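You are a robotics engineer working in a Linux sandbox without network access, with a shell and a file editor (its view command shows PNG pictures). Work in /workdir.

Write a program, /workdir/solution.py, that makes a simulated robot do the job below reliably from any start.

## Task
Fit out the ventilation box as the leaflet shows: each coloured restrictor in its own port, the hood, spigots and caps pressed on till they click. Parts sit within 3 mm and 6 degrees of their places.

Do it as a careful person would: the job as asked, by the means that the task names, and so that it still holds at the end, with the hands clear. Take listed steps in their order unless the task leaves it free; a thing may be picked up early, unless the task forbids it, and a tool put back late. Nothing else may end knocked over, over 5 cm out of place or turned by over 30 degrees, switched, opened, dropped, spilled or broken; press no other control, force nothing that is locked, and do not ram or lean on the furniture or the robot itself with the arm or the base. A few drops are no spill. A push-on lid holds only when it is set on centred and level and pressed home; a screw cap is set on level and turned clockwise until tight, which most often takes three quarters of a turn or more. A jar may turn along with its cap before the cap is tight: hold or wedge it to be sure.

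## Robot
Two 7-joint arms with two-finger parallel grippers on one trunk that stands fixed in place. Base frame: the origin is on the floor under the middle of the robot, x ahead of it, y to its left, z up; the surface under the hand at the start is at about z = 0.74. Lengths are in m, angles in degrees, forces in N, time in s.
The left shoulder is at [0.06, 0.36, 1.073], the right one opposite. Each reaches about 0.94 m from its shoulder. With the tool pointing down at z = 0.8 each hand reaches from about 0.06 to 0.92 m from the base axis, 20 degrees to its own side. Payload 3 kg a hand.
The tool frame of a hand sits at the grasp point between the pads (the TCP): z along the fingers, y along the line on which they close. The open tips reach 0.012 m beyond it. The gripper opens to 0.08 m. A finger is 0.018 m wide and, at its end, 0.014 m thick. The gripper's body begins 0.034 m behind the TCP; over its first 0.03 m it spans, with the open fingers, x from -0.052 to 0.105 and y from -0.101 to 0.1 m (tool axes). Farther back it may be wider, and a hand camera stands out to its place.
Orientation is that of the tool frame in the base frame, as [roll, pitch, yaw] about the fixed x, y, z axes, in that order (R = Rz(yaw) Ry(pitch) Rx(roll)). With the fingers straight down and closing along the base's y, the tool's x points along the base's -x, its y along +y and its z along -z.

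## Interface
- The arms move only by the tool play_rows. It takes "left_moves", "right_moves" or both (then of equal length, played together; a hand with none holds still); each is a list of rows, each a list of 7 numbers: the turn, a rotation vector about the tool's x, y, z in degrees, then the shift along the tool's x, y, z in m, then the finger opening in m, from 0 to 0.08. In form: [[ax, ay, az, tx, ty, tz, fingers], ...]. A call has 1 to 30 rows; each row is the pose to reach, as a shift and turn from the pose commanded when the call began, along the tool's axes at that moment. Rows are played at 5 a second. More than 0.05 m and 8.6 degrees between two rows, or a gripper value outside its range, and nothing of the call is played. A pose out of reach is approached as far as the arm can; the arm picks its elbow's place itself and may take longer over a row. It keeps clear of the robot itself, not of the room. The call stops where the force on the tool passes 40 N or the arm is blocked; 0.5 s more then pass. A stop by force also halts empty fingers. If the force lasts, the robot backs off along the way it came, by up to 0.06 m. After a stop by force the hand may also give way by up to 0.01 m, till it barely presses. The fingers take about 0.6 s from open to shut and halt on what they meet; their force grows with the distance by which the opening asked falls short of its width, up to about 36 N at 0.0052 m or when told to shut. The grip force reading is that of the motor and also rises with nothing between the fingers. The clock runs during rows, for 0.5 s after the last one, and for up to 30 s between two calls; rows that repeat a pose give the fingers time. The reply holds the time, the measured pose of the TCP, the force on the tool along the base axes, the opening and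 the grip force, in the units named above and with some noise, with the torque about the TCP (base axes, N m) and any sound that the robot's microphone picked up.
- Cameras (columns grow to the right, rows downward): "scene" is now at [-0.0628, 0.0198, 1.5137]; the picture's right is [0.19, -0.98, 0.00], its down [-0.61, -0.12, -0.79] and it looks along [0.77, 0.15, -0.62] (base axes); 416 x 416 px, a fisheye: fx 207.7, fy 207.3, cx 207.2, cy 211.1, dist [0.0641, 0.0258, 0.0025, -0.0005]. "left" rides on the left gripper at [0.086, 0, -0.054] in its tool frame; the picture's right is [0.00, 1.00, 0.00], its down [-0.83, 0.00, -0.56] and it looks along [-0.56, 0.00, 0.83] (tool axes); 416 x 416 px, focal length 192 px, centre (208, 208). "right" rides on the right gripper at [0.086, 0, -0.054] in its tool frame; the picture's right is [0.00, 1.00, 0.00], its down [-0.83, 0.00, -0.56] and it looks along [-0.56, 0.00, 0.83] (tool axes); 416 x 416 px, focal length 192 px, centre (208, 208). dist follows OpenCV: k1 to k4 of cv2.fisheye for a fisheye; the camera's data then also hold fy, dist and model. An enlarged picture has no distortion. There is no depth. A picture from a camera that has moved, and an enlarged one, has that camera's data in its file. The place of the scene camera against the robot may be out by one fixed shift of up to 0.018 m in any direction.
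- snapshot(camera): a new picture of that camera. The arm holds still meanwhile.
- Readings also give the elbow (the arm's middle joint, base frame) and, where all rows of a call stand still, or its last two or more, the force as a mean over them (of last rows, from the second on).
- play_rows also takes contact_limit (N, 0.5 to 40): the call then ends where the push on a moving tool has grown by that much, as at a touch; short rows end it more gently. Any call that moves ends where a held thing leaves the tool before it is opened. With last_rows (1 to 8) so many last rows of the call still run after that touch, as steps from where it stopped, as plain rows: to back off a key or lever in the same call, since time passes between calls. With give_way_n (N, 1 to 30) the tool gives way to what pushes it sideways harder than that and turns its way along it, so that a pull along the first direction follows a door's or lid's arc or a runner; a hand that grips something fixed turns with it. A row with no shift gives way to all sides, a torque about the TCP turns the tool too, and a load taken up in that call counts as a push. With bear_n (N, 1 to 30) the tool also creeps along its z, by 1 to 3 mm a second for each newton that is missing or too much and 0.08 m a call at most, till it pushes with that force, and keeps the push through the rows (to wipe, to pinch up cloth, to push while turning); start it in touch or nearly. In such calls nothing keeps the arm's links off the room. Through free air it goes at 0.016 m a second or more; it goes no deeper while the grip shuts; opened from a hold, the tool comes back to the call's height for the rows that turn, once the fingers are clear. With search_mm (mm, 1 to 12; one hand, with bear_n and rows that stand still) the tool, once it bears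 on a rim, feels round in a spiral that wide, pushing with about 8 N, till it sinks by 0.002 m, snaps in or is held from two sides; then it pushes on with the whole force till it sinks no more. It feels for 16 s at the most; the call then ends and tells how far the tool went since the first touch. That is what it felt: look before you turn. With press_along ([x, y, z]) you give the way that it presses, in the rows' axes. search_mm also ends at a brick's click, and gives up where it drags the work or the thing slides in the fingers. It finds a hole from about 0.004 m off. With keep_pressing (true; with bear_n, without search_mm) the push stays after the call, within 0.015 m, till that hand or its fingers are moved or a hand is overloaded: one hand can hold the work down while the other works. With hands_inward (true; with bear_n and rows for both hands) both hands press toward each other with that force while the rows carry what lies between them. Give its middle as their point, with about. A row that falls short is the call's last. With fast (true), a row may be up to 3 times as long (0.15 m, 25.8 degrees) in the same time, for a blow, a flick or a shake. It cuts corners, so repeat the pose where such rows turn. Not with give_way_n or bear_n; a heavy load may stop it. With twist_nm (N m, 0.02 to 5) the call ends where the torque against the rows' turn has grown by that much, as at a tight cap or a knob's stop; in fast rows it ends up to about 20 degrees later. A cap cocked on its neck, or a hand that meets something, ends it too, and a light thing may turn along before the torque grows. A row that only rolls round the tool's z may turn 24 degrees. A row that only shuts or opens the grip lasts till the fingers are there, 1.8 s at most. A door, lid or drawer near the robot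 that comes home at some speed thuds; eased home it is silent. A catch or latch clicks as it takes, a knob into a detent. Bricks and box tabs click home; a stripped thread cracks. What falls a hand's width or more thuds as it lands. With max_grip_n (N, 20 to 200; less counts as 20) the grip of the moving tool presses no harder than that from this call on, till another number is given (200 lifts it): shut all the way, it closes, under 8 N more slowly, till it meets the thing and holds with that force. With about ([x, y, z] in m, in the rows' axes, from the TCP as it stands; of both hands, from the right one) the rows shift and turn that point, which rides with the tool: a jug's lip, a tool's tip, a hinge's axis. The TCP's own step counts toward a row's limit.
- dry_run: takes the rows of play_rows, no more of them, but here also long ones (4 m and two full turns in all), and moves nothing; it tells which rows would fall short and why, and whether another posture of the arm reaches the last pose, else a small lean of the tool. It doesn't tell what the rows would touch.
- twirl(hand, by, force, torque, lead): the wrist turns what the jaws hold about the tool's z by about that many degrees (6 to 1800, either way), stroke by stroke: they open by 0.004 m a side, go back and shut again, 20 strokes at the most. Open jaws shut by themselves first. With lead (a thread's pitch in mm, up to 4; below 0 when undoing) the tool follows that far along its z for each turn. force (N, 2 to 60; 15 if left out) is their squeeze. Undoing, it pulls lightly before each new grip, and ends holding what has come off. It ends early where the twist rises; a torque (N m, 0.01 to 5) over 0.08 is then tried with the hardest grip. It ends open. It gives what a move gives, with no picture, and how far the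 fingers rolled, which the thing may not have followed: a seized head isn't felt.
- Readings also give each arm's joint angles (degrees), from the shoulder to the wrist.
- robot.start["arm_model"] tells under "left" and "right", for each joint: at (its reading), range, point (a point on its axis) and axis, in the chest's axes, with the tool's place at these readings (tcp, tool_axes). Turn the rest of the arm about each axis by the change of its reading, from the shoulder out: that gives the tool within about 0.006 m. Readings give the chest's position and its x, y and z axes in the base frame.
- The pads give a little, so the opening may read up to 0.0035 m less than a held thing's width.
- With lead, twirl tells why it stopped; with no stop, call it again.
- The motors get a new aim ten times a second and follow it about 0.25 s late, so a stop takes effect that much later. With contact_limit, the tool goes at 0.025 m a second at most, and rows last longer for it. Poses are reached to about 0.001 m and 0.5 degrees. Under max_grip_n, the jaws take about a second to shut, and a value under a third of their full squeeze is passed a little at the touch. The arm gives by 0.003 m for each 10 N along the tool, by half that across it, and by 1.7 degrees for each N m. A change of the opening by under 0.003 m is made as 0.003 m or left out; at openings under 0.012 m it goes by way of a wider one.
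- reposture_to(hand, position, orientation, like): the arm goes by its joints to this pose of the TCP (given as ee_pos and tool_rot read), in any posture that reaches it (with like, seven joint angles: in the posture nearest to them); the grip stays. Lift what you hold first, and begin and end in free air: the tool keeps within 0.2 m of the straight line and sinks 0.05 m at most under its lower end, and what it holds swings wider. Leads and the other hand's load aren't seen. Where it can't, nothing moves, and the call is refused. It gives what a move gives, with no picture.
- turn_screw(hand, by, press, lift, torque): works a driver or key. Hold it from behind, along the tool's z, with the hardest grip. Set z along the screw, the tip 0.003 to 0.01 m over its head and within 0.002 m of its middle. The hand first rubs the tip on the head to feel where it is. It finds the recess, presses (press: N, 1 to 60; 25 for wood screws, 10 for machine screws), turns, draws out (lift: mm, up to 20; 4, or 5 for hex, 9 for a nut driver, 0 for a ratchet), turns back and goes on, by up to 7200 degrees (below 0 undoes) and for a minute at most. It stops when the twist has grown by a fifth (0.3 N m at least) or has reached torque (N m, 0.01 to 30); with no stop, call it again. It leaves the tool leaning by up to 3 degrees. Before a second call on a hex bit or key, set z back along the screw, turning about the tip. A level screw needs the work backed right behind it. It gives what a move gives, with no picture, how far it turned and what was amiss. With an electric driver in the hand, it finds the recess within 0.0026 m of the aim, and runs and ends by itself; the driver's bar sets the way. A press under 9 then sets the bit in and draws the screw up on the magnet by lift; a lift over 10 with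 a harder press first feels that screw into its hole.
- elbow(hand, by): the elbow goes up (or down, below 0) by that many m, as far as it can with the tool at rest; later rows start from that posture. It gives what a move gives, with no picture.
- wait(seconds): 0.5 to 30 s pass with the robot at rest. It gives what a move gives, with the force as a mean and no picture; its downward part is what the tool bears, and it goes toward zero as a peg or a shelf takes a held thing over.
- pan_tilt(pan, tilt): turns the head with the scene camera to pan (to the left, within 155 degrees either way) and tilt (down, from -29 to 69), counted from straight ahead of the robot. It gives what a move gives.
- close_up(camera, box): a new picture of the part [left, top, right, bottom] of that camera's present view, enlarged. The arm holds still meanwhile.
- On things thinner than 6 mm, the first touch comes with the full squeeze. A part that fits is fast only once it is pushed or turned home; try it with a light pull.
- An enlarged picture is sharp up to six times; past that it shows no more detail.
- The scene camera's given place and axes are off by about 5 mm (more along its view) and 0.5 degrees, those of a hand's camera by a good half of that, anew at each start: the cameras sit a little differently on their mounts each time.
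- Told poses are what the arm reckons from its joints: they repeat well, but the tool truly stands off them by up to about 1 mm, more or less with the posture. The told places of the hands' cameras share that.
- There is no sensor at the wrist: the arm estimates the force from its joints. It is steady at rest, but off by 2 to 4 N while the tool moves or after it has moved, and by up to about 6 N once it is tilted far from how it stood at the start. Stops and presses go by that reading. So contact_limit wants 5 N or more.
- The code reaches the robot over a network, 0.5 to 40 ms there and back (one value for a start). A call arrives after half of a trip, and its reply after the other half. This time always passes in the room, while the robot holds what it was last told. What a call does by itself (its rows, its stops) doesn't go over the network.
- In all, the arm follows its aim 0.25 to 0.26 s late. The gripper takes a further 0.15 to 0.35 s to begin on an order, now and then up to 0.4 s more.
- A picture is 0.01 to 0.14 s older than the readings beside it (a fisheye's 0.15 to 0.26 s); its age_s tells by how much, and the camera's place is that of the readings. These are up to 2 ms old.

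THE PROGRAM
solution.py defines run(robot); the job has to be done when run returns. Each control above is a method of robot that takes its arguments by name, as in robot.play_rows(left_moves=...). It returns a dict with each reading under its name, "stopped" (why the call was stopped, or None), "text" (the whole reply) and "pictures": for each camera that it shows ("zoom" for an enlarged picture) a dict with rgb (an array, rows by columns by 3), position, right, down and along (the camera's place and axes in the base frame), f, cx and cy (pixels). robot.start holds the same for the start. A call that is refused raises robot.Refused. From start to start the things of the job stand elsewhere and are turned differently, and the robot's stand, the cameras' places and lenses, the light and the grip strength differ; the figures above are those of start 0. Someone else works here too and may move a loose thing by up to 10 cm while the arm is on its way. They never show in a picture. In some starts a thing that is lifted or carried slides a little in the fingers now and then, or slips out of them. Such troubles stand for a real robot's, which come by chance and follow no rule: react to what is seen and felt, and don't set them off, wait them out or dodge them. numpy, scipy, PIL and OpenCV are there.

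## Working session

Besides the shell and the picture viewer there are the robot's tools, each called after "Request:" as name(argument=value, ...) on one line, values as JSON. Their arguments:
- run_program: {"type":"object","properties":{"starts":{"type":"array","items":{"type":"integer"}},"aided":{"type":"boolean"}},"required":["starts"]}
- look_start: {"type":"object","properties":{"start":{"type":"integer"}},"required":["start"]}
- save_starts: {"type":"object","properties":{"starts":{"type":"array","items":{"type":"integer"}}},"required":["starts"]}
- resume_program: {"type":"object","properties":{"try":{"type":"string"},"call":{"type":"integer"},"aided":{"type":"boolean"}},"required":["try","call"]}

Start 0 reads:
clock: 0.0
left_ee_pos: [0.4907, 0.1895, 1.0341]
left_tool_rot: [-180.0, 0.0, 180.0]
left_ft_force: [0.0, 0.0, -0.1]
left_torque: [0.0, -0.01, 0.0]
left_grip_width: 0.0799
left_grasp_force: 0.0
left_joint angles: [14.9, -12.0, 6.6, 137.8, 1.6, 54.1, 20.4]
left_elbow: [0.072, 0.3469, 1.3989]
right_ee_pos: [0.5603, -0.1978, 1.0608]
right_tool_rot: [180.0, 0.1, -180.0]
right_ft_force: [0.0, 0.0, 0.0]
right_torque: [0.0, 0.0, 0.0]
right_grip_width: 0.0799
right_grasp_force: 0.1
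right_joint angles: [13.0, -3.1, 4.9, 123.8, 0.3, 59.2, 17.8]
right_elbow: [0.1221, -0.3381, 1.3929]
chest position: [-0.0001, 0.0001, 1.073]
chest axes: [[1.0, -0.0002, 0.0], [0.0002, 1.0, 0.0], [0.0, 0.0, 1.0]]
head pan, tilt: [11.1, 38.2]
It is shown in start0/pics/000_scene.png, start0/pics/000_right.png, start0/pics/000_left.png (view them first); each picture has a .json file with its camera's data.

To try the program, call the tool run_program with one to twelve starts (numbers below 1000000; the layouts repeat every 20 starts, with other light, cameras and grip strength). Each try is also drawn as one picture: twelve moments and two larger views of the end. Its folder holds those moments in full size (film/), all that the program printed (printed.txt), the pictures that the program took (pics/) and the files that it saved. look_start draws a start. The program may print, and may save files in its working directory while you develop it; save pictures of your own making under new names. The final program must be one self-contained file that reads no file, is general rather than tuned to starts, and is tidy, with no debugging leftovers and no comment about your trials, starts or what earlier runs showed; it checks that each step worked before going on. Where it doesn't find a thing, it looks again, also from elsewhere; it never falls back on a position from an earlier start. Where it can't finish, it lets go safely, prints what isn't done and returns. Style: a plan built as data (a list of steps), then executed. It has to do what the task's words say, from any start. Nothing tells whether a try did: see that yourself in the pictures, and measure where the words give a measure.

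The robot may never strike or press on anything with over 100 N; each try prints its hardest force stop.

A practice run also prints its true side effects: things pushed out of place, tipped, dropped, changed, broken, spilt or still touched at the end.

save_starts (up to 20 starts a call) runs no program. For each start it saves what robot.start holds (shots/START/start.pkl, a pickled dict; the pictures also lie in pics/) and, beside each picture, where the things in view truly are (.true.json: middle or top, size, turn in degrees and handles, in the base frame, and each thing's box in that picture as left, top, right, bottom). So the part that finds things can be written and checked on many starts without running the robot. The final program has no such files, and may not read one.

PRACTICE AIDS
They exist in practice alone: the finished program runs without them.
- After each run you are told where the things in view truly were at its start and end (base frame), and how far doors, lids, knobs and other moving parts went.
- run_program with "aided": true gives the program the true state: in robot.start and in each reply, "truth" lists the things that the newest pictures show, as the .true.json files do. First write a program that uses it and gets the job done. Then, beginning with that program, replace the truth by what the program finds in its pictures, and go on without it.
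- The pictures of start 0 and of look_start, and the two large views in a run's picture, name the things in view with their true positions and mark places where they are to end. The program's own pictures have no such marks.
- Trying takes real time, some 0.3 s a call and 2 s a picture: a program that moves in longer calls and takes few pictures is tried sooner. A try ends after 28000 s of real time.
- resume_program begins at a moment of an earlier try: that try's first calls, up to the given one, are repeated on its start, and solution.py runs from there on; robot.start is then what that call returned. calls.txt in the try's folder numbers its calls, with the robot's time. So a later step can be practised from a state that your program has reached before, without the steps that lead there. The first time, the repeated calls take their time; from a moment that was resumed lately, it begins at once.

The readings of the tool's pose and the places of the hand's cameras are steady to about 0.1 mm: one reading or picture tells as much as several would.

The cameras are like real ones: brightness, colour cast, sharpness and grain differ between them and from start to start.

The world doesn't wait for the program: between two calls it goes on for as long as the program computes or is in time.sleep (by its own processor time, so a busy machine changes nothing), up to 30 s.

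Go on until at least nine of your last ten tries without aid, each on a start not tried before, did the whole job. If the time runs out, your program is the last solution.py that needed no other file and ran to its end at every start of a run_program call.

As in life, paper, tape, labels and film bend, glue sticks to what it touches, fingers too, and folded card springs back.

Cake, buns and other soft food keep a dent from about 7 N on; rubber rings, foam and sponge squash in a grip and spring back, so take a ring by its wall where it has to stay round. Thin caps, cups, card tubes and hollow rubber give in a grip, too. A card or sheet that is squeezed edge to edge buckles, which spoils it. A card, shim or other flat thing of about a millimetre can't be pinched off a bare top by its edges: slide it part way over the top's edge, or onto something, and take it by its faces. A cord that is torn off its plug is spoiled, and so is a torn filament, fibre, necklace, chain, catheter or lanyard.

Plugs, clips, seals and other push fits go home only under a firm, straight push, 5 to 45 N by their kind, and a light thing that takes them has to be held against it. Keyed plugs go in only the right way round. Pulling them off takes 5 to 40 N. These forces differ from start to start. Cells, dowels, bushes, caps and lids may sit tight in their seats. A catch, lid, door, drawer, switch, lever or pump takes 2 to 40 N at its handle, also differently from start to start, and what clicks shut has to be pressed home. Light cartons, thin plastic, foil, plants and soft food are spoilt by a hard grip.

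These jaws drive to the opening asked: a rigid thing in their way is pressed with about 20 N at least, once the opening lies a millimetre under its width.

```bash
cd /workdir; ls -laR . | head -50; cat start0/pics/*.json
```

```text
.:
total 16
drwxr-xr-x  4 agent agent 4096 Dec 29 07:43 .
drwxr-xr-x 22 root  root  4096 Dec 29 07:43 ..
drwxr-xr-x  2 agent agent 4096 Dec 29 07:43 pics
drwxr-xr-x  3 agent agent 4096 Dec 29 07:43 start0

./pics:
total 8
drwxr-xr-x 2 agent agent 4096 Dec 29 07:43 .
drwxr-xr-x 4 agent agent 4096 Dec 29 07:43 ..

./start0:
total 12
drwxr-xr-x 3 agent agent 4096 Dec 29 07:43 .
drwxr-xr-x 4 agent agent 4096 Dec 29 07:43 ..
drwxr-xr-x 2 agent agent 4096 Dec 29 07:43 pics

./start0/pics:
total 832
drwxr-xr-x 2 agent agent   4096 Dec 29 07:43 .
drwxr-xr-x 3 agent agent   4096 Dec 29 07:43 ..
-rw-r--r-- 1 agent agent    194 Jan  1  1970 000_left.json
-rw-r--r-- 1 agent agent 239935 Jan  1  1970 000_left.png
-rw-r--r-- 1 agent agent    197 Jan  1  1970 000_right.json
-rw-r--r-- 1 agent agent 288140 Jan  1  1970 000_right.png
-rw-r--r-- 1 agent agent    275 Jan  1  1970 000_scene.json
-rw-r--r-- 1 agent agent 297406 Jan  1  1970 000_scene.png
{"position": [0.4038, 0.1893, 1.0872], "right": [0.001, 1.0, -0.0004], "down": [0.826, -0.0006, 0.5637], "along": [0.5637, -0.0009, -0.826], "f": 192.4, "cx": 208.0, "cy": 208.0, "age_s": 0.035}{"position": [0.4735, -0.1965, 1.1149], "right": [0.001, 1.0, -0.0008], "down": [0.8254, -0.0004, 0.5646], "along": [0.5646, -0.0013, -0.8254], "f": 192.4, "cx": 208.0, "cy": 208.0, "age_s": 0.038}{"position": [-0.0628, 0.0198, 1.5137], "right": [0.1923, -0.9813, 0.0], "down": [-0.6067, -0.1189, -0.7859], "along": [0.7713, 0.1512, -0.6183], "f": 207.7, "cx": 207.2, "cy": 211.1, "fy": 207.3, "dist": [0.0641, 0.0258, 0.0025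, -0.0005], "model": "fisheye", "age_s": 0.249}
```

View /workdir/start0/pics/000_scene.png

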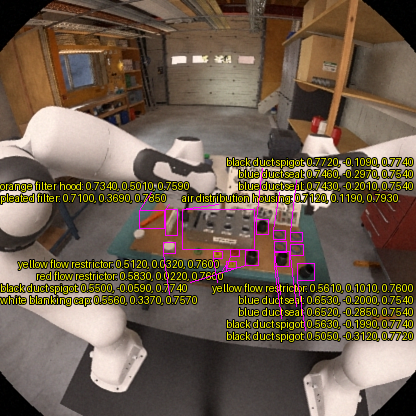

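View /workdir/start0/pics/000_right.png

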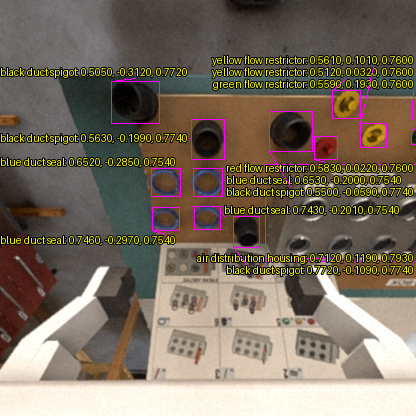

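View /workdir/start0/pics/000_left.png

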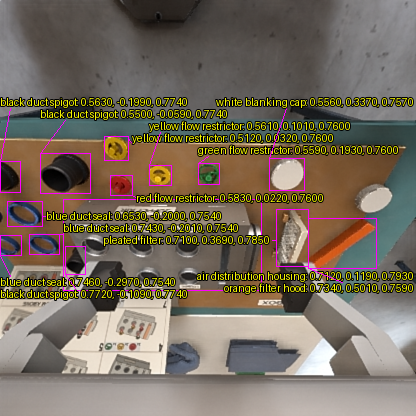

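Request:
save_starts(starts=[0,1,2,3,4,5,6,7,8,9,10,11,12,13,14,15,16,17,18,19])

```text
shots/0: start.pkl, pics/000_scene.true.json, pics/000_right.true.json, pics/000_left.true.json
shots/1: start.pkl, pics/000_scene.true.json, pics/000_right.true.json, pics/000_left.true.json
shots/2: start.pkl, pics/000_scene.true.json, pics/000_right.true.json, pics/000_left.true.json
shots/3: start.pkl, pics/000_scene.true.json, pics/000_right.true.json, pics/000_left.true.json
shots/4: start.pkl, pics/000_scene.true.json, pics/000_right.true.json, pics/000_left.true.json
shots/5: start.pkl, pics/000_scene.true.json, pics/000_right.true.json, pics/000_left.true.json
shots/6: start.pkl, pics/000_scene.true.json, pics/000_right.true.json, pics/000_left.true.json
shots/7: start.pkl, pics/000_scene.true.json, pics/000_right.true.json, pics/000_left.true.json
shots/8: start.pkl, pics/000_scene.true.json, pics/000_right.true.json, pics/000_left.true.json
shots/9: start.pkl, pics/000_scene.true.json, pics/000_right.true.json, pics/000_left.true.json
shots/10: start.pkl, pics/000_scene.true.json, pics/000_right.true.json, pics/000_left.true.json
shots/11: start.pkl, pics/000_scene.true.json, pics/000_right.true.json, pics/000_left.true.json
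shots/12: start.pkl, pics/000_scene.true.json, pics/000_right.true.json, pics/000_left.true.json
shots/13: start.pkl, pics/000_scene.true.json, pics/000_right.true.json, pics/000_left.true.json
shots/14: start.pkl, pics/000_scene.true.json, pics/000_right.true.json, pics/000_left.true.json
shots/15: start.pkl, pics/000_scene.true.json, pics/000_right.true.json, pics/000_left.true.json
shots/16: start.pkl, pics/000_scene.true.json, pics/000_right.true.json, pics/000_left.true.json
shots/17: start.pkl, pics/000_scene.true.json, pics/000_right.true.json, pics/000_left.true.json
shots/18: start.pkl, pics/000_scene.true.json, pics/000_right.true.json, pics/000_left.true.json
shots/19: start.pkl, pics/000_scene.true.json, pics/000_right.true.json, pics/000_left.true.json
```

Request:
look_start(start=1)

```text
clock: 0.0
left_ee_pos: [0.585, 0.1422, 1.0348]
left_tool_rot: [-180.0, 0.0, 180.0]
left_ft_force: [0.0, 0.1, 0.0]
left_torque: [0.0, 0.01, 0.01]
left_grip_width: 0.0801
left_grasp_force: 0.0
left_joint angles: [18.0, 5.5, 4.7, 117.1, -0.5, 57.4, 22.9]
left_elbow: [0.1648, 0.3189, 1.38]
right_ee_pos: [0.5755, -0.3627, 1.1294]
right_tool_rot: [-180.0, 0.0, 180.0]
right_ft_force: [0.0, -0.1, -0.2]
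right_torque: [0.0, -0.01, -0.01]
right_grip_width: 0.0801
right_grasp_force: 0.1
right_joint angles: [0.2, -7.7, -0.5, 118.7, -0.1, 69.0, -0.3]
right_elbow: [0.099, -0.3611, 1.3971]
chest position: [0.0, 0.0, 1.073]
chest axes: [[1.0, 0.0, 0.0], [0.0, 1.0, 0.0], [0.0, 0.0, 1.0]]
head pan, tilt: [6.6, 36.9]
pictures: runs/002_start1/pics/000_scene.png, runs/002_start1/pics/000_right.png, runs/002_start1/pics/000_left.png
```

```bash
cd /workdir; ls shots/0 shots/0/pics; cat shots/0/pics/000_scene.true.json; echo; python -c "
import pickle
d=pickle.load(open('shots/0/start.pkl','rb'))
for k,v in d.items():
    if k=='pictures':
        for c,p in v.items(): print(c,{a:(b if a!='rgb' else b.shape) for a,b in p.items()})
    else: print(k,':',v)
"; nproc; free -g; python -V; pip list 2>/dev/null
```

```text
shots/0:
pics
start.pkl

shots/0/pics:
000_left.json
000_left.png
000_left.true.json
000_right.json
000_right.png
000_right.true.json
000_scene.json
000_scene.png
000_scene.true.json
{"time_s": 0.0, "things": [{"name": "air distribution housing", "centre": [0.712, 0.119, 0.793], "size": [0.35, 0.19, 0.089], "yaw": -91.0, "tilt": 0, "foot_top_z": [0.749, 0.838], "box": [182, 209, 254, 249]}, {"name": "pleated filter", "centre": [0.71, 0.369, 0.785], "size": [0.012, 0.14, 0.072], "yaw": -91.0, "tilt": 0, "foot_top_z": [0.749, 0.821], "box": [165, 209, 177, 235]}, {"name": "green flow restrictor", "centre": [0.559, 0.193, 0.76], "size": [0.04, 0.04, 0.022], "yaw": 100.0, "tilt": 0, "foot_top_z": [0.749, 0.771]}, {"name": "yellow flow restrictor", "centre": [0.512, 0.032, 0.76], "size": [0.04, 0.04, 0.022], "yaw": 12.0, "tilt": 0, "foot_top_z": [0.749, 0.771], "box": [226, 261, 236, 268]}, {"name": "red flow restrictor", "centre": [0.583, 0.022, 0.76], "size": [0.04, 0.04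, 0.022], "yaw": -1.0, "tilt": 0, "foot_top_z": [0.749, 0.771], "box": [230, 249, 239, 256]}, {"name": "yellow flow restrictor", "centre": [0.561, 0.101, 0.76], "size": [0.04, 0.04, 0.022], "yaw": -91.0, "tilt": 0, "foot_top_z": [0.749, 0.771], "box": [213, 251, 222, 258]}, {"name": "blue duct seal", "centre": [0.653, -0.2, 0.754], "size": [0.059, 0.059, 0.011], "yaw": -91.0, "tilt": 0, "foot_top_z": [0.749, 0.76], "box": [274, 241, 286, 252]}, {"name": "blue duct seal", "centre": [0.652, -0.285, 0.754], "size": [0.059, 0.059, 0.011], "yaw": -91.0, "tilt": 0, "foot_top_z": [0.749, 0.76], "box": [290, 244, 303, 255]}, {"name": "blue duct seal", "centre": [0.743, -0.201, 0.754], "size": [0.059, 0.059, 0.011], "yaw": -91.0, "tilt": 0, "foot_top_z": [0.749, 0.76], "box": [273, 230, 285, 239]}, {"name": "blue duct seal", "centre": [0.746, -0.297, 0.754], "size": [0.059, 0.059, 0.011], "yaw": -101.0, "tilt": 0, "foot_top_z": [0.749, 0.76], "box": [290, 232, 302, 241]}, {"name": "orange filter hood", "centre": [0.734, 0.501, 0.759], "size": [0.026, 0.156, 0.021], "yaw": -121.0, "tilt": 0, "foot_top_z": [0.749, 0.77], "box": [139, 210, 164, 228]}, {"name": "black duct spigot", "centre": [0.55, -0.059, 0.774], "size": [0.058, 0.058, 0.05], "yaw": 158.0, "tilt": 0, "foot_top_z": [0.749, 0.799], "box": [245, 250, 258, 265]}, {"name": "black duct spigot", "centre": [0.563, -0.199, 0.774], "size": [0.058, 0.058, 0.05], "yaw": -91.0, "tilt": 0, "foot_top_z": [0.749, 0.799], "box": [274, 251, 289, 266]}, {"name": "black duct spigot", "centre": [0.505, -0.312, 0.772], "size": [0.058, 0.058, 0.05], "yaw": 130.0, "tilt": 16, "foot_top_z": [0.74, 0.804], "box": [297, 263, 314, 280]}, {"name": "black duct spigot", "centre": [0.772, -0.109, 0.774], "size": [0.058, 0.058, 0.05], "yaw": -63.0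, "tilt": 0, "foot_top_z": [0.749, 0.799], "box": [256, 219, 268, 234]}, {"name": "white blanking cap", "centre": [0.556, 0.337, 0.757], "size": [0.058, 0.058, 0.016], "yaw": -100.0, "tilt": 0, "foot_top_z": [0.749, 0.765], "box": [163, 242, 175, 253]}]}
stopped : None
text : clock: 0.0
left_ee_pos: [0.4907, 0.1895, 1.0341]
left_tool_rot: [-180.0, 0.0, 180.0]
left_ft_force: [0.0, 0.0, -0.1]
left_torque: [0.0, -0.01, 0.0]
left_grip_width: 0.0799
left_grasp_force: 0.0
left_joint angles: [14.9, -12.0, 6.6, 137.8, 1.6, 54.1, 20.4]
left_elbow: [0.072, 0.3469, 1.3989]
right_ee_pos: [0.5603, -0.1978, 1.0608]
right_tool_rot: [180.0, 0.1, -180.0]
right_ft_force: [0.0, 0.0, 0.0]
right_torque: [0.0, 0.0, 0.0]
right_grip_width: 0.0799
right_grasp_force: 0.1
right_joint angles: [13.0, -3.1, 4.9, 123.8, 0.3, 59.2, 17.8]
right_elbow: [0.1221, -0.3381, 1.3929]
chest position: [-0.0001, 0.0001, 1.073]
chest axes: [[1.0, -0.0002, 0.0], [0.0002, 1.0, 0.0], [0.0, 0.0, 1.0]]
head pan, tilt: [11.1, 38.2]
clock : 0.0
left_ee_pos : [0.4907, 0.1895, 1.0341]
left_tool_rot : [-180.0, 0.0, 180.0]
left_ft_force : [0.0, 0.0, -0.1]
left_torque : [0.0, -0.01, 0.0]
left_grip_width : 0.0799
left_grasp_force : 0.0
left_joint angles : [14.9, -12.0, 6.6, 137.8, 1.6, 54.1, 20.4]
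left_elbow : [0.072, 0.3469, 1.3989]
right_ee_pos : [0.5603, -0.1978, 1.0608]
right_tool_rot : [180.0, 0.1, -180.0]
right_ft_force : [0.0, 0.0, 0.0]
right_torque : [0.0, 0.0, 0.0]
right_grip_width : 0.0799
right_grasp_force : 0.1
right_joint angles : [13.0, -3.1, 4.9, 123.8, 0.3, 59.2, 17.8]
right_elbow : [0.1221, -0.3381, 1.3929]
chest position : [-0.0001, 0.0001, 1.073]
chest axes : [[1.0, -0.0002, 0.0], [0.0002, 1.0, 0.0], [0.0, 0.0, 1.0]]
head pan, tilt : [11.1, 38.2]
scene {'position': array([-0.0628,  0.0198,  1.5137]), 'right': array([ 0.1923, -0.9813,  0.    ]), 'down': array([-0.6067, -0.1189, -0.7859]), 'along': array([ 0.7713,  0.1512, -0.6183]), 'f': 207.7, 'cx': 207.2, 'cy': 211.1, 'fy': 207.3, 'dist': array([ 0.0641,  0.0258,  0.0025, -0.0005]), 'model': 'fisheye', 'age_s': 0.249, 'rgb': (416, 416, 3)}
right {'position': array([ 0.4735, -0.1965,  1.1149]), 'right': array([ 1.e-03,  1.e+00, -8.e-04]), 'down': array([ 8.254e-01, -4.000e-04,  5.646e-01]), 'along': array([ 0.5646, -0.0013, -0.8254]), 'f': 192.4, 'cx': 208.0, 'cy': 208.0, 'age_s': 0.038, 'rgb': (416, 416, 3)}
left {'position': array([0.4038, 0.1893, 1.0872]), 'right': array([ 1.e-03,  1.e+00, -4.e-04]), 'down': array([ 8.260e-01, -6.000e-04,  5.637e-01]), 'along': array([ 0.5637, -0.0009, -0.826 ]), 'f': 192.4, 'cx': 208.0, 'cy': 208.0, 'age_s': 0.035, 'rgb': (416, 416, 3)}
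arm_model : {'left': {'at': [14.85, -11.97, 6.59, 137.76, 1.63, 54.13, 20.37], 'range': [[-164.0, 164.0], [-99.0, 99.0], [-164.0, 164.0], [6.0, 174.0], [-164.0, 164.0], [-33.0, 179.0], [-209.0, 119.0]], 'point': [[0.06, 0.36, 0.0], [0.06, 0.36, 0.0], [-0.0034, 0.3768, 0.3091], [0.0717, 0.3471, 0.3261], [0.408, 0.22, 0.1681], [0.408, 0.22, 0.1681], [0.4906, 0.1894, 0.0611]], 'axis': [[0.0, 0.0, -1.0], [0.2563, 0.9666, 0.0], [0.2005, -0.0532, -0.9782], [0.3632, 0.9314, 0.0238], [-0.7602, 0.2814, 0.5856], [0.3477, 0.9376, 0.0008], [-0.0007, -0.0006, 1.0]], 'slides': [False, False, False, False, False, False, False], 'tcp': [0.4907, 0.1895, -0.0389], 'tool_axes': [[-1.0, -0.0004, -0.0007], [-0.0004, 1.0, 0.0006], [0.0007, 0.0006, -1.0]]}, 'right': {'at': [12.99, -3.07, 4.93, 123.77, 0.28, 59.22, 17.77], 'range': [[-164.0, 164.0], [-99.0, 99.0], [-164.0, 164.0], [6.0, 174.0], [-164.0, 164.0], [-33.0, 179.0], [-209.0, 119.0]], 'point': [[0.06, -0.36, 0.0], [0.06, -0.36, 0.0], [0.0435, -0.3638, 0.3155], [0.1219, -0.3384, 0.3199], [0.4763, -0.2245, 0.1948], [0.4763, -0.2245, 0.1948], [0.5603, -0.1976, 0.0879]], 'axis': [[0.0, 0.0, 1.0], [-0.2248, 0.9744, 0.0], [-0.0521, -0.012, 0.9986], [-0.3076, 0.9515, -0.0046], [0.8188, 0.2622, -0.5107], [-0.3052, 0.9523, -0.0005], [0.0014, 0.0, -1.0]], 'slides': [False, False, False, False, False, False, False], 'tcp': [0.5604, -0.1976, -0.0121], 'tool_axes': [[-1.0, -0.0001, -0.0014], [-0.0001, 1.0, 0.0], [0.0014, 0.0, -1.0]]}}
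2
               total        used        free      shared  buff/cache   available
Mem:               3           0           3           0           0           3
Swap:              0           0           0
Python 3.13.15
```

View /workdir/runs/002_start1/pics/000_scene.png

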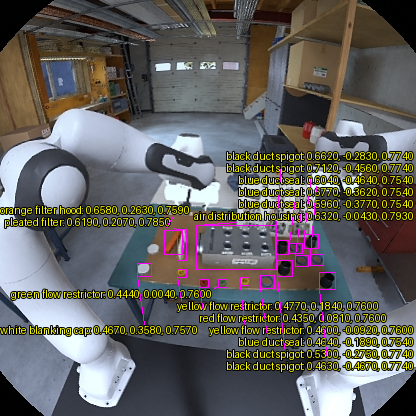

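```bash
cd /workdir; cat > /tmp/tab.py <<'E'
import json,glob,numpy as np
for s in range(20):
    th={}
    for c in ['scene','left','right']:
        d=json.load(open(f'shots/{s}/pics/000_{c}.true.json'))
        for t in d['things']:
            th[(t['name'],tuple(t['centre']))]=t
        ks=[k for k in d if k not in('things','time_s')]
        if ks: print(ks)
    print('== start',s)
    for k in sorted(th):
        t=th[k]
        print('  ',t['name'],t['centre'],t['size'],t['yaw'],t['tilt'],t['foot_top_z'],{a:b for a,b in t.items() if a not in('name','centre','size','yaw','tilt','foot_top_z','box')} or '')
E
python /tmp/tab.py | head -150
```

```text
== start 0
   air distribution housing [0.712, 0.119, 0.793] [0.35, 0.19, 0.089] -91.0 0 [0.749, 0.838] 
   black duct spigot [0.505, -0.312, 0.772] [0.058, 0.058, 0.05] 130.0 16 [0.74, 0.804] 
   black duct spigot [0.55, -0.059, 0.774] [0.058, 0.058, 0.05] 158.0 0 [0.749, 0.799] 
   black duct spigot [0.563, -0.199, 0.774] [0.058, 0.058, 0.05] -91.0 0 [0.749, 0.799] 
   black duct spigot [0.772, -0.109, 0.774] [0.058, 0.058, 0.05] -63.0 0 [0.749, 0.799] 
   blue duct seal [0.652, -0.285, 0.754] [0.059, 0.059, 0.011] -91.0 0 [0.749, 0.76] 
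   blue duct seal [0.653, -0.2, 0.754] [0.059, 0.059, 0.011] -91.0 0 [0.749, 0.76] 
   blue duct seal [0.743, -0.201, 0.754] [0.059, 0.059, 0.011] -91.0 0 [0.749, 0.76] 
   blue duct seal [0.746, -0.297, 0.754] [0.059, 0.059, 0.011] -101.0 0 [0.749, 0.76] 
   green flow restrictor [0.559, 0.193, 0.76] [0.04, 0.04, 0.022] 100.0 0 [0.749, 0.771] 
   orange filter hood [0.734, 0.501, 0.759] [0.026, 0.156, 0.021] -121.0 0 [0.749, 0.77] 
   pleated filter [0.71, 0.369, 0.785] [0.012, 0.14, 0.072] -91.0 0 [0.749, 0.821] 
   red flow restrictor [0.583, 0.022, 0.76] [0.04, 0.04, 0.022] -1.0 0 [0.749, 0.771] 
   white blanking cap [0.556, 0.337, 0.757] [0.058, 0.058, 0.016] -100.0 0 [0.749, 0.765] 
   yellow flow restrictor [0.512, 0.032, 0.76] [0.04, 0.04, 0.022] 12.0 0 [0.749, 0.771] 
   yellow flow restrictor [0.561, 0.101, 0.76] [0.04, 0.04, 0.022] -91.0 0 [0.749, 0.771] 
== start 1
   air distribution housing [0.632, -0.043, 0.793] [0.35, 0.19, 0.089] -88.0 0 [0.749, 0.838] 
   black duct spigot [0.463, -0.467, 0.774] [0.058, 0.058, 0.05] -76.0 0 [0.749, 0.799] 
   black duct spigot [0.53, -0.275, 0.774] [0.058, 0.058, 0.05] -3.0 0 [0.749, 0.799] 
   black duct spigot [0.662, -0.283, 0.774] [0.058, 0.058, 0.05] -15.0 0 [0.749, 0.799] 
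   black duct spigot [0.712, -0.456, 0.774] [0.058, 0.058, 0.05] -170.0 0 [0.749, 0.799] 
   blue duct seal [0.464, -0.189, 0.754] [0.059, 0.059, 0.011] 158.0 0 [0.749, 0.76] 
   blue duct seal [0.596, -0.377, 0.754] [0.059, 0.059, 0.011] 164.0 0 [0.749, 0.76] 
   blue duct seal [0.604, -0.464, 0.754] [0.059, 0.059, 0.011] 91.0 0 [0.749, 0.76] 
   blue duct seal [0.677, -0.362, 0.754] [0.059, 0.059, 0.011] -88.0 0 [0.749, 0.76] 
   green flow restrictor [0.444, 0.004, 0.76] [0.04, 0.04, 0.022] 110.0 0 [0.749, 0.771] 
   orange filter hood [0.658, 0.263, 0.759] [0.026, 0.156, 0.021] 78.0 0 [0.749, 0.77] 
   pleated filter [0.619, 0.207, 0.785] [0.012, 0.14, 0.072] -88.0 0 [0.749, 0.821] 
   red flow restrictor [0.435, 0.081, 0.76] [0.04, 0.04, 0.022] 48.0 0 [0.749, 0.771] 
   white blanking cap [0.467, 0.358, 0.757] [0.058, 0.058, 0.016] -149.0 0 [0.749, 0.765] 
   yellow flow restrictor [0.46, -0.092, 0.76] [0.04, 0.04, 0.022] -177.0 0 [0.749, 0.771] 
   yellow flow restrictor [0.477, 0.184, 0.76] [0.04, 0.04, 0.022] -112.0 0 [0.749, 0.771] 
== start 2
   air distribution housing [0.612, 0.183, 0.793] [0.35, 0.19, 0.089] -90.0 0 [0.749, 0.838] 
   black duct spigot [0.42, -0.001, 0.774] [0.058, 0.058, 0.05] -23.0 0 [0.749, 0.799] 
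   black duct spigot [0.459, -0.21, 0.774] [0.058, 0.058, 0.05] 89.0 0 [0.749, 0.799] 
   black duct spigot [0.468, -0.138, 0.774] [0.058, 0.058, 0.05] -90.0 0 [0.749, 0.799] 
   black duct spigot [0.558, -0.053, 0.774] [0.058, 0.058, 0.05] -90.0 0 [0.749, 0.799] 
   blue duct seal [0.542, -0.17, 0.754] [0.059, 0.059, 0.011] 94.0 0 [0.749, 0.76] 
   blue duct seal [0.55, -0.256, 0.754] [0.059, 0.059, 0.011] 11.0 0 [0.749, 0.76] 
   blue duct seal [0.634, -0.118, 0.754] [0.059, 0.059, 0.011] 179.0 0 [0.749, 0.76] 
   blue duct seal [0.642, -0.266, 0.754] [0.059, 0.059, 0.011] 69.0 17 [0.737, 0.77] 
   green flow restrictor [0.455, 0.177, 0.76] [0.04, 0.04, 0.022] -10.0 0 [0.749, 0.771] 
   orange filter hood [0.601, 0.527, 0.759] [0.026, 0.156, 0.021] 77.0 0 [0.749, 0.77] 
   pleated filter [0.605, 0.432, 0.785] [0.012, 0.14, 0.072] -90.0 0 [0.749, 0.821] 
   red flow restrictor [0.435, 0.288, 0.76] [0.04, 0.04, 0.022] -73.0 0 [0.749, 0.771] 
   white blanking cap [0.47, 0.364, 0.757] [0.058, 0.058, 0.016] 95.0 0 [0.749, 0.765] 
   yellow flow restrictor [0.415, 0.104, 0.76] [0.04, 0.04, 0.022] 89.0 0 [0.749, 0.771] 
   yellow flow restrictor [0.658, -0.027, 0.76] [0.04, 0.04, 0.022] 92.0 0 [0.749, 0.771] 
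== start 3
   air distribution housing [0.782, 0.245, 0.793] [0.35, 0.19, 0.089] -175.0 0 [0.749, 0.838] 
   black duct spigot [0.476, -0.284, 0.774] [0.058, 0.058, 0.05] -6.0 0 [0.749, 0.799] 
   black duct spigot [0.499, -0.11, 0.774] [0.058, 0.058, 0.05] -124.0 0 [0.749, 0.799] 
   black duct spigot [0.524, -0.195, 0.774] [0.058, 0.058, 0.05] -89.0 0 [0.749, 0.799] 
   black duct spigot [0.666, -0.093, 0.774] [0.058, 0.058, 0.05] -92.0 0 [0.749, 0.799] 
   blue duct seal [0.503, 0.012, 0.754] [0.059, 0.059, 0.011] -82.0 0 [0.749, 0.76] 
   blue duct seal [0.579, -0.333, 0.752] [0.059, 0.059, 0.011] 108.0 13 [0.738, 0.765] 
   blue duct seal [0.686, 0.024, 0.754] [0.059, 0.059, 0.011] 173.0 0 [0.749, 0.76] 
   blue duct seal [0.735, -0.299, 0.754] [0.059, 0.059, 0.011] -71.0 0 [0.749, 0.76] 
   green flow restrictor [0.495, 0.257, 0.76] [0.04, 0.04, 0.022] -84.0 0 [0.749, 0.771] 
   orange filter hood [0.554, 0.449, 0.759] [0.026, 0.156, 0.021] 120.0 0 [0.749, 0.77] 
   pleated filter [0.651, 0.378, 0.785] [0.012, 0.14, 0.072] -89.0 0 [0.749, 0.821] 
   red flow restrictor [0.665, 0.511, 0.76] [0.04, 0.04, 0.022] 17.0 0 [0.749, 0.771] 
   white blanking cap [0.512, 0.354, 0.757] [0.058, 0.058, 0.016] -89.0 0 [0.749, 0.765] 
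   yellow flow restrictor [0.473, 0.105, 0.76] [0.04, 0.04, 0.022] -168.0 0 [0.749, 0.771] 
   yellow flow restrictor [0.476, 0.177, 0.76] [0.04, 0.04, 0.022] -106.0 0 [0.749, 0.771] 
== start 4
   air distribution housing [0.576, -0.039, 0.793] [0.35, 0.19, 0.089] -92.0 0 [0.749, 0.838] 
   black duct spigot [0.376, -0.484, 0.773] [0.058, 0.058, 0.05] 30.0 17 [0.737, 0.808] 
   black duct spigot [0.418, -0.352, 0.774] [0.058, 0.058, 0.05] -92.0 0 [0.749, 0.799] 
   black duct spigot [0.511, -0.271, 0.774] [0.058, 0.058, 0.05] -92.0 0 [0.749, 0.799] 
   black duct spigot [0.612, -0.276, 0.774] [0.058, 0.058, 0.05] 108.0 0 [0.749, 0.799] 
   blue duct seal [0.504, -0.441, 0.754] [0.059, 0.059, 0.011] -92.0 0 [0.749, 0.76] 
   blue duct seal [0.508, -0.356, 0.754] [0.059, 0.059, 0.011] -92.0 0 [0.749, 0.76] 
   blue duct seal [0.581, -0.372, 0.754] [0.059, 0.059, 0.011] 179.0 0 [0.749, 0.76] 
   blue duct seal [0.594, -0.445, 0.754] [0.059, 0.059, 0.011] -92.0 0 [0.749, 0.76] 
   green flow restrictor [0.387, -0.187, 0.76] [0.04, 0.04, 0.022] -124.0 0 [0.749, 0.771] 
   orange filter hood [0.412, 0.318, 0.759] [0.026, 0.156, 0.021] -159.0 0 [0.749, 0.77] 
   pleated filter [0.582, 0.211, 0.785] [0.012, 0.14, 0.072] -92.0 0 [0.749, 0.821] 
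   red flow restrictor [0.405, 0.113, 0.76] [0.04, 0.04, 0.022] -32.0 0 [0.749, 0.771] 
   white blanking cap [0.546, 0.297, 0.757] [0.058, 0.058, 0.016] 10.0 0 [0.749, 0.765] 
   yellow flow restrictor [0.399, -0.064, 0.76] [0.04, 0.04, 0.022] -65.0 0 [0.749, 0.771] 
   yellow flow restrictor [0.422, -0.127, 0.76] [0.04, 0.04, 0.022] -92.0 0 [0.749, 0.771] 
== start 5
   air distribution housing [0.722, 0.08, 0.793] [0.35, 0.19, 0.089] -91.0 0 [0.749, 0.838] 
   black duct spigot [0.526, -0.334, 0.774] [0.058, 0.058, 0.05] 33.0 0 [0.749, 0.799] 
   black duct spigot [0.527, -0.211, 0.774] [0.058, 0.058, 0.05] -88.0 0 [0.749, 0.799] 
   black duct spigot [0.539, -0.096, 0.774] [0.058, 0.058, 0.05] 1.0 0 [0.749, 0.799] 
   black duct spigot [0.664, -0.154, 0.774] [0.058, 0.058, 0.05] -91.0 0 [0.749, 0.799] 
   blue duct seal [0.654, -0.37, 0.753] [0.059, 0.059, 0.011] 179.0 15 [0.74, 0.766] 
   blue duct seal [0.662, -0.263, 0.754] [0.059, 0.059, 0.011] -68.0 0 [0.749, 0.76] 
   blue duct seal [0.748, -0.364, 0.754] [0.059, 0.059, 0.011] -51.0 0 [0.749, 0.76] 
   blue duct seal [0.749, -0.161, 0.754] [0.059, 0.059, 0.011] 10.0 0 [0.749, 0.76] 
   green flow restrictor [0.573, 0.137, 0.76] [0.04, 0.04, 0.022] -91.0 0 [0.749, 0.771] 
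   orange filter hood [0.707, 0.398, 0.759] [0.026, 0.156, 0.021] 75.0 0 [0.749, 0.77] 
   pleated filter [0.721, 0.33, 0.785] [0.012, 0.14, 0.072] -91.0 0 [0.749, 0.821] 
   red flow restrictor [0.553, 0.231, 0.76] [0.04, 0.04, 0.022] 1.0 0 [0.749, 0.771] 
   white blanking cap [0.539, 0.305, 0.757] [0.058, 0.058, 0.016] 172.0 0 [0.749, 0.765] 
   yellow flow restrictor [0.52, 0.123, 0.76] [0.04, 0.04, 0.022] 89.0 0 [0.749, 0.771] 
   yellow flow restrictor [0.541, 0.067, 0.76] [0.04, 0.04, 0.022] 3.0 0 [0.749, 0.771] 
== start 6
   air distribution housing [0.631, 0.075, 0.793] [0.35, 0.19, 0.089] -92.0 0 [0.749, 0.838] 
   black duct spigot [0.443, -0.245, 0.774] [0.058, 0.058, 0.05] -20.0 0 [0.749, 0.799] 
   black duct spigot [0.443, -0.114, 0.774] [0.058, 0.058, 0.05] -79.0 0 [0.749, 0.799] 
   black duct spigot [0.459, -0.348, 0.774] [0.058, 0.058, 0.05] 90.0 0 [0.749, 0.799] 
   black duct spigot [0.569, -0.158, 0.774] [0.058, 0.058, 0.05] -92.0 0 [0.749, 0.799] 
   blue duct seal [0.565, -0.328, 0.754] [0.059, 0.059, 0.011] -92.0 0 [0.749, 0.76] 
   blue duct seal [0.567, -0.243, 0.754] [0.059, 0.059, 0.011] -92.0 0 [0.749, 0.76] 
   blue duct seal [0.655, -0.33, 0.754] [0.059, 0.059, 0.011] -92.0 0 [0.749, 0.76] 
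   blue duct seal [0.659, -0.166, 0.754] [0.059, 0.059, 0.011] -114.0 0 [0.749, 0.76] 
   green flow restrictor [0.482, 0.117, 0.76] [0.04, 0.04, 0.022] 67.0 0 [0.749, 0.771] 
   orange filter hood [0.592, 0.438, 0.759] [0.026, 0.156, 0.021] -33.0 0 [0.749, 0.77] 
   pleated filter [0.633, 0.325, 0.785] [0.012, 0.14, 0.072] -92.0 0 [0.749, 0.821] 
   red flow restrictor [0.43, 0.188, 0.76] [0.04, 0.04, 0.022] -20.0 0 [0.749, 0.771] 
   white blanking cap [0.444, 0.275, 0.757] [0.058, 0.058, 0.016] 88.0 0 [0.749, 0.765] 
   yellow flow restrictor [0.485, -0.028, 0.76] [0.04, 0.04, 0.022] 2.0 0 [0.749, 0.771] 
   yellow flow restrictor [0.494, 0.031, 0.76] [0.04, 0.04, 0.022] -95.0 0 [0.749, 0.771] 
== start 7
   air distribution housing [0.498, 0.13, 0.793] [0.35, 0.19, 0.089] -90.0 0 [0.749, 0.838] 
   black duct spigot [0.302, -0.308, 0.772] [0.058, 0.058, 0.05] -151.0 15 [0.738, 0.806] 
   black duct spigot [0.318, -0.039, 0.774] [0.058, 0.058, 0.05] 167.0 0 [0.749, 0.799] 
   black duct spigot [0.351, -0.162, 0.774] [0.058, 0.058, 0.05] 56.0 0 [0.749, 0.799] 
   black duct spigot [0.445, -0.106, 0.774] [0.058, 0.058, 0.05] -90.0 0 [0.749, 0.799] 
   blue duct seal [0.445, -0.191, 0.754] [0.059, 0.059, 0.011] -90.0 0 [0.749, 0.76] 
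   blue duct seal [0.453, -0.313, 0.754] [0.059, 0.059, 0.011] 119.0 0 [0.749, 0.76] 
   blue duct seal [0.541, -0.301, 0.754] [0.059, 0.059, 0.011] -177.0 0 [0.749, 0.76] 
   blue duct seal [0.553, -0.133, 0.754] [0.059, 0.059, 0.011] 38.0 0 [0.749, 0.76] 
   green flow restrictor [0.338, 0.186, 0.76] [0.04, 0.04, 0.022] -36.0 0 [0.749, 0.771] 
   orange filter hood [0.342, 0.413, 0.759] [0.026, 0.156, 0.021] 26.0 0 [0.749, 0.77] 
   pleated filter [0.492, 0.38, 0.785] [0.012, 0.14, 0.072] -90.0 0 [0.749, 0.821] 
   red flow restrictor [0.348, 0.259, 0.76] [0.04, 0.04, 0.022] -90.0 0 [0.749, 0.771] 
   white blanking cap [0.432, 0.548, 0.756] [0.058, 0.058, 0.016] -105.0 18 [0.738, 0.774] 
   yellow flow restrictor [0.334, 0.046, 0.76] [0.04, 0.04, 0.022] 104.0 0 [0.749, 0.771] 
   yellow flow restrictor [0.348, 0.109, 0.76] [0.04, 0.04, 0.022] -90.0 0 [0.749, 0.771] 
== start 8
   air distribution housing [0.516, 0.086, 0.793] [0.35, 0.19, 0.089] -89.0 0 [0.749, 0.838] 
   black duct spigot [0.329, -0.377, 0.77] [0.058, 0.058, 0.05] 27.0 12 [0.738, 0.803] 
   black duct spigot [0.375, -0.151, 0.774] [0.058, 0.058, 0.05] -89.0 0 [0.749, 0.799] 
   black duct spigot [0.376, -0.236, 0.774] [0.058, 0.058, 0.05] -89.0 0 [0.749, 0.799] 
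   black duct spigot [0.494, -0.144, 0.774] [0.058, 0.058, 0.05] 11.0 0 [0.749, 0.799] 
   blue duct seal [0.466, -0.235, 0.754] [0.059, 0.059, 0.011] -89.0 0 [0.749, 0.76] 
   blue duct seal [0.479, -0.374, 0.752] [0.059, 0.059, 0.011] -59.0 12 [0.738, 0.765] 
   blue duct seal [0.578, -0.231, 0.754] [0.059, 0.059, 0.011] -122.0 0 [0.749, 0.76] 
   blue duct seal [0.584, -0.136, 0.754] [0.059, 0.059, 0.011] 170.0 0 [0.749, 0.76] 
   green flow restrictor [0.324, 0.392, 0.76] [0.04, 0.04, 0.022] 55.0 0 [0.749, 0.771] 
   orange filter hood [0.589, 0.435, 0.759] [0.026, 0.156, 0.021] -41.0 0 [0.749, 0.77] 
   pleated filter [0.506, 0.336, 0.785] [0.012, 0.14, 0.072] -89.0 0 [0.749, 0.821] 
   red flow restrictor [0.346, 0.067, 0.76] [0.04, 0.04, 0.022] 23.0 0 [0.749, 0.771] Traceback (most recent call last):
  File "/tmp/tab.py", line 13, in <module>
    print('  ',t['name'],t['centre'],t['size'],t['yaw'],t['tilt'],t['foot_top_z'],{a:b for a,b in t.items() if a not in('name','centre','size','yaw','tilt','foot_top_z','box')} or '')
    ~~~~~^^^^^^^^^^^^^^^^^^^^^^^^^^^^^^^^^^^^^^^^^^^^^^^^^^^^^^^^^^^^^^^^^^^^^^^^^^^^^^^^^^^^^^^^^^^^^^^^^^^^^^^^^^^^^^^^^^^^^^^^^^^^^^^^^^^^^^^^^^^^^^^^^^^^^^^^^^^^^^^^^^^^^^^^^^^^^^
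BrokenPipeError: [Errno 32] Broken pipe
```

```bash
cd /workdir; python - <<'E'
import pickle,numpy as np,cv2
ims=[]
for s in range(20):
    d=pickle.load(open(f'shots/{s}/start.pkl','rb'))
    im=d['pictures']['scene']['rgb']
    ims.append(cv2.resize(im[150:330,90:350],None,fx=1.5,fy=1.5,interpolation=cv2.INTER_CUBIC))
g=np.vstack([np.hstack(ims[i*4:i*4+4]) for i in range(5)])
cv2.imwrite('/tmp/all.png',g[...,::-1])
E
```

```text
(no output)
```

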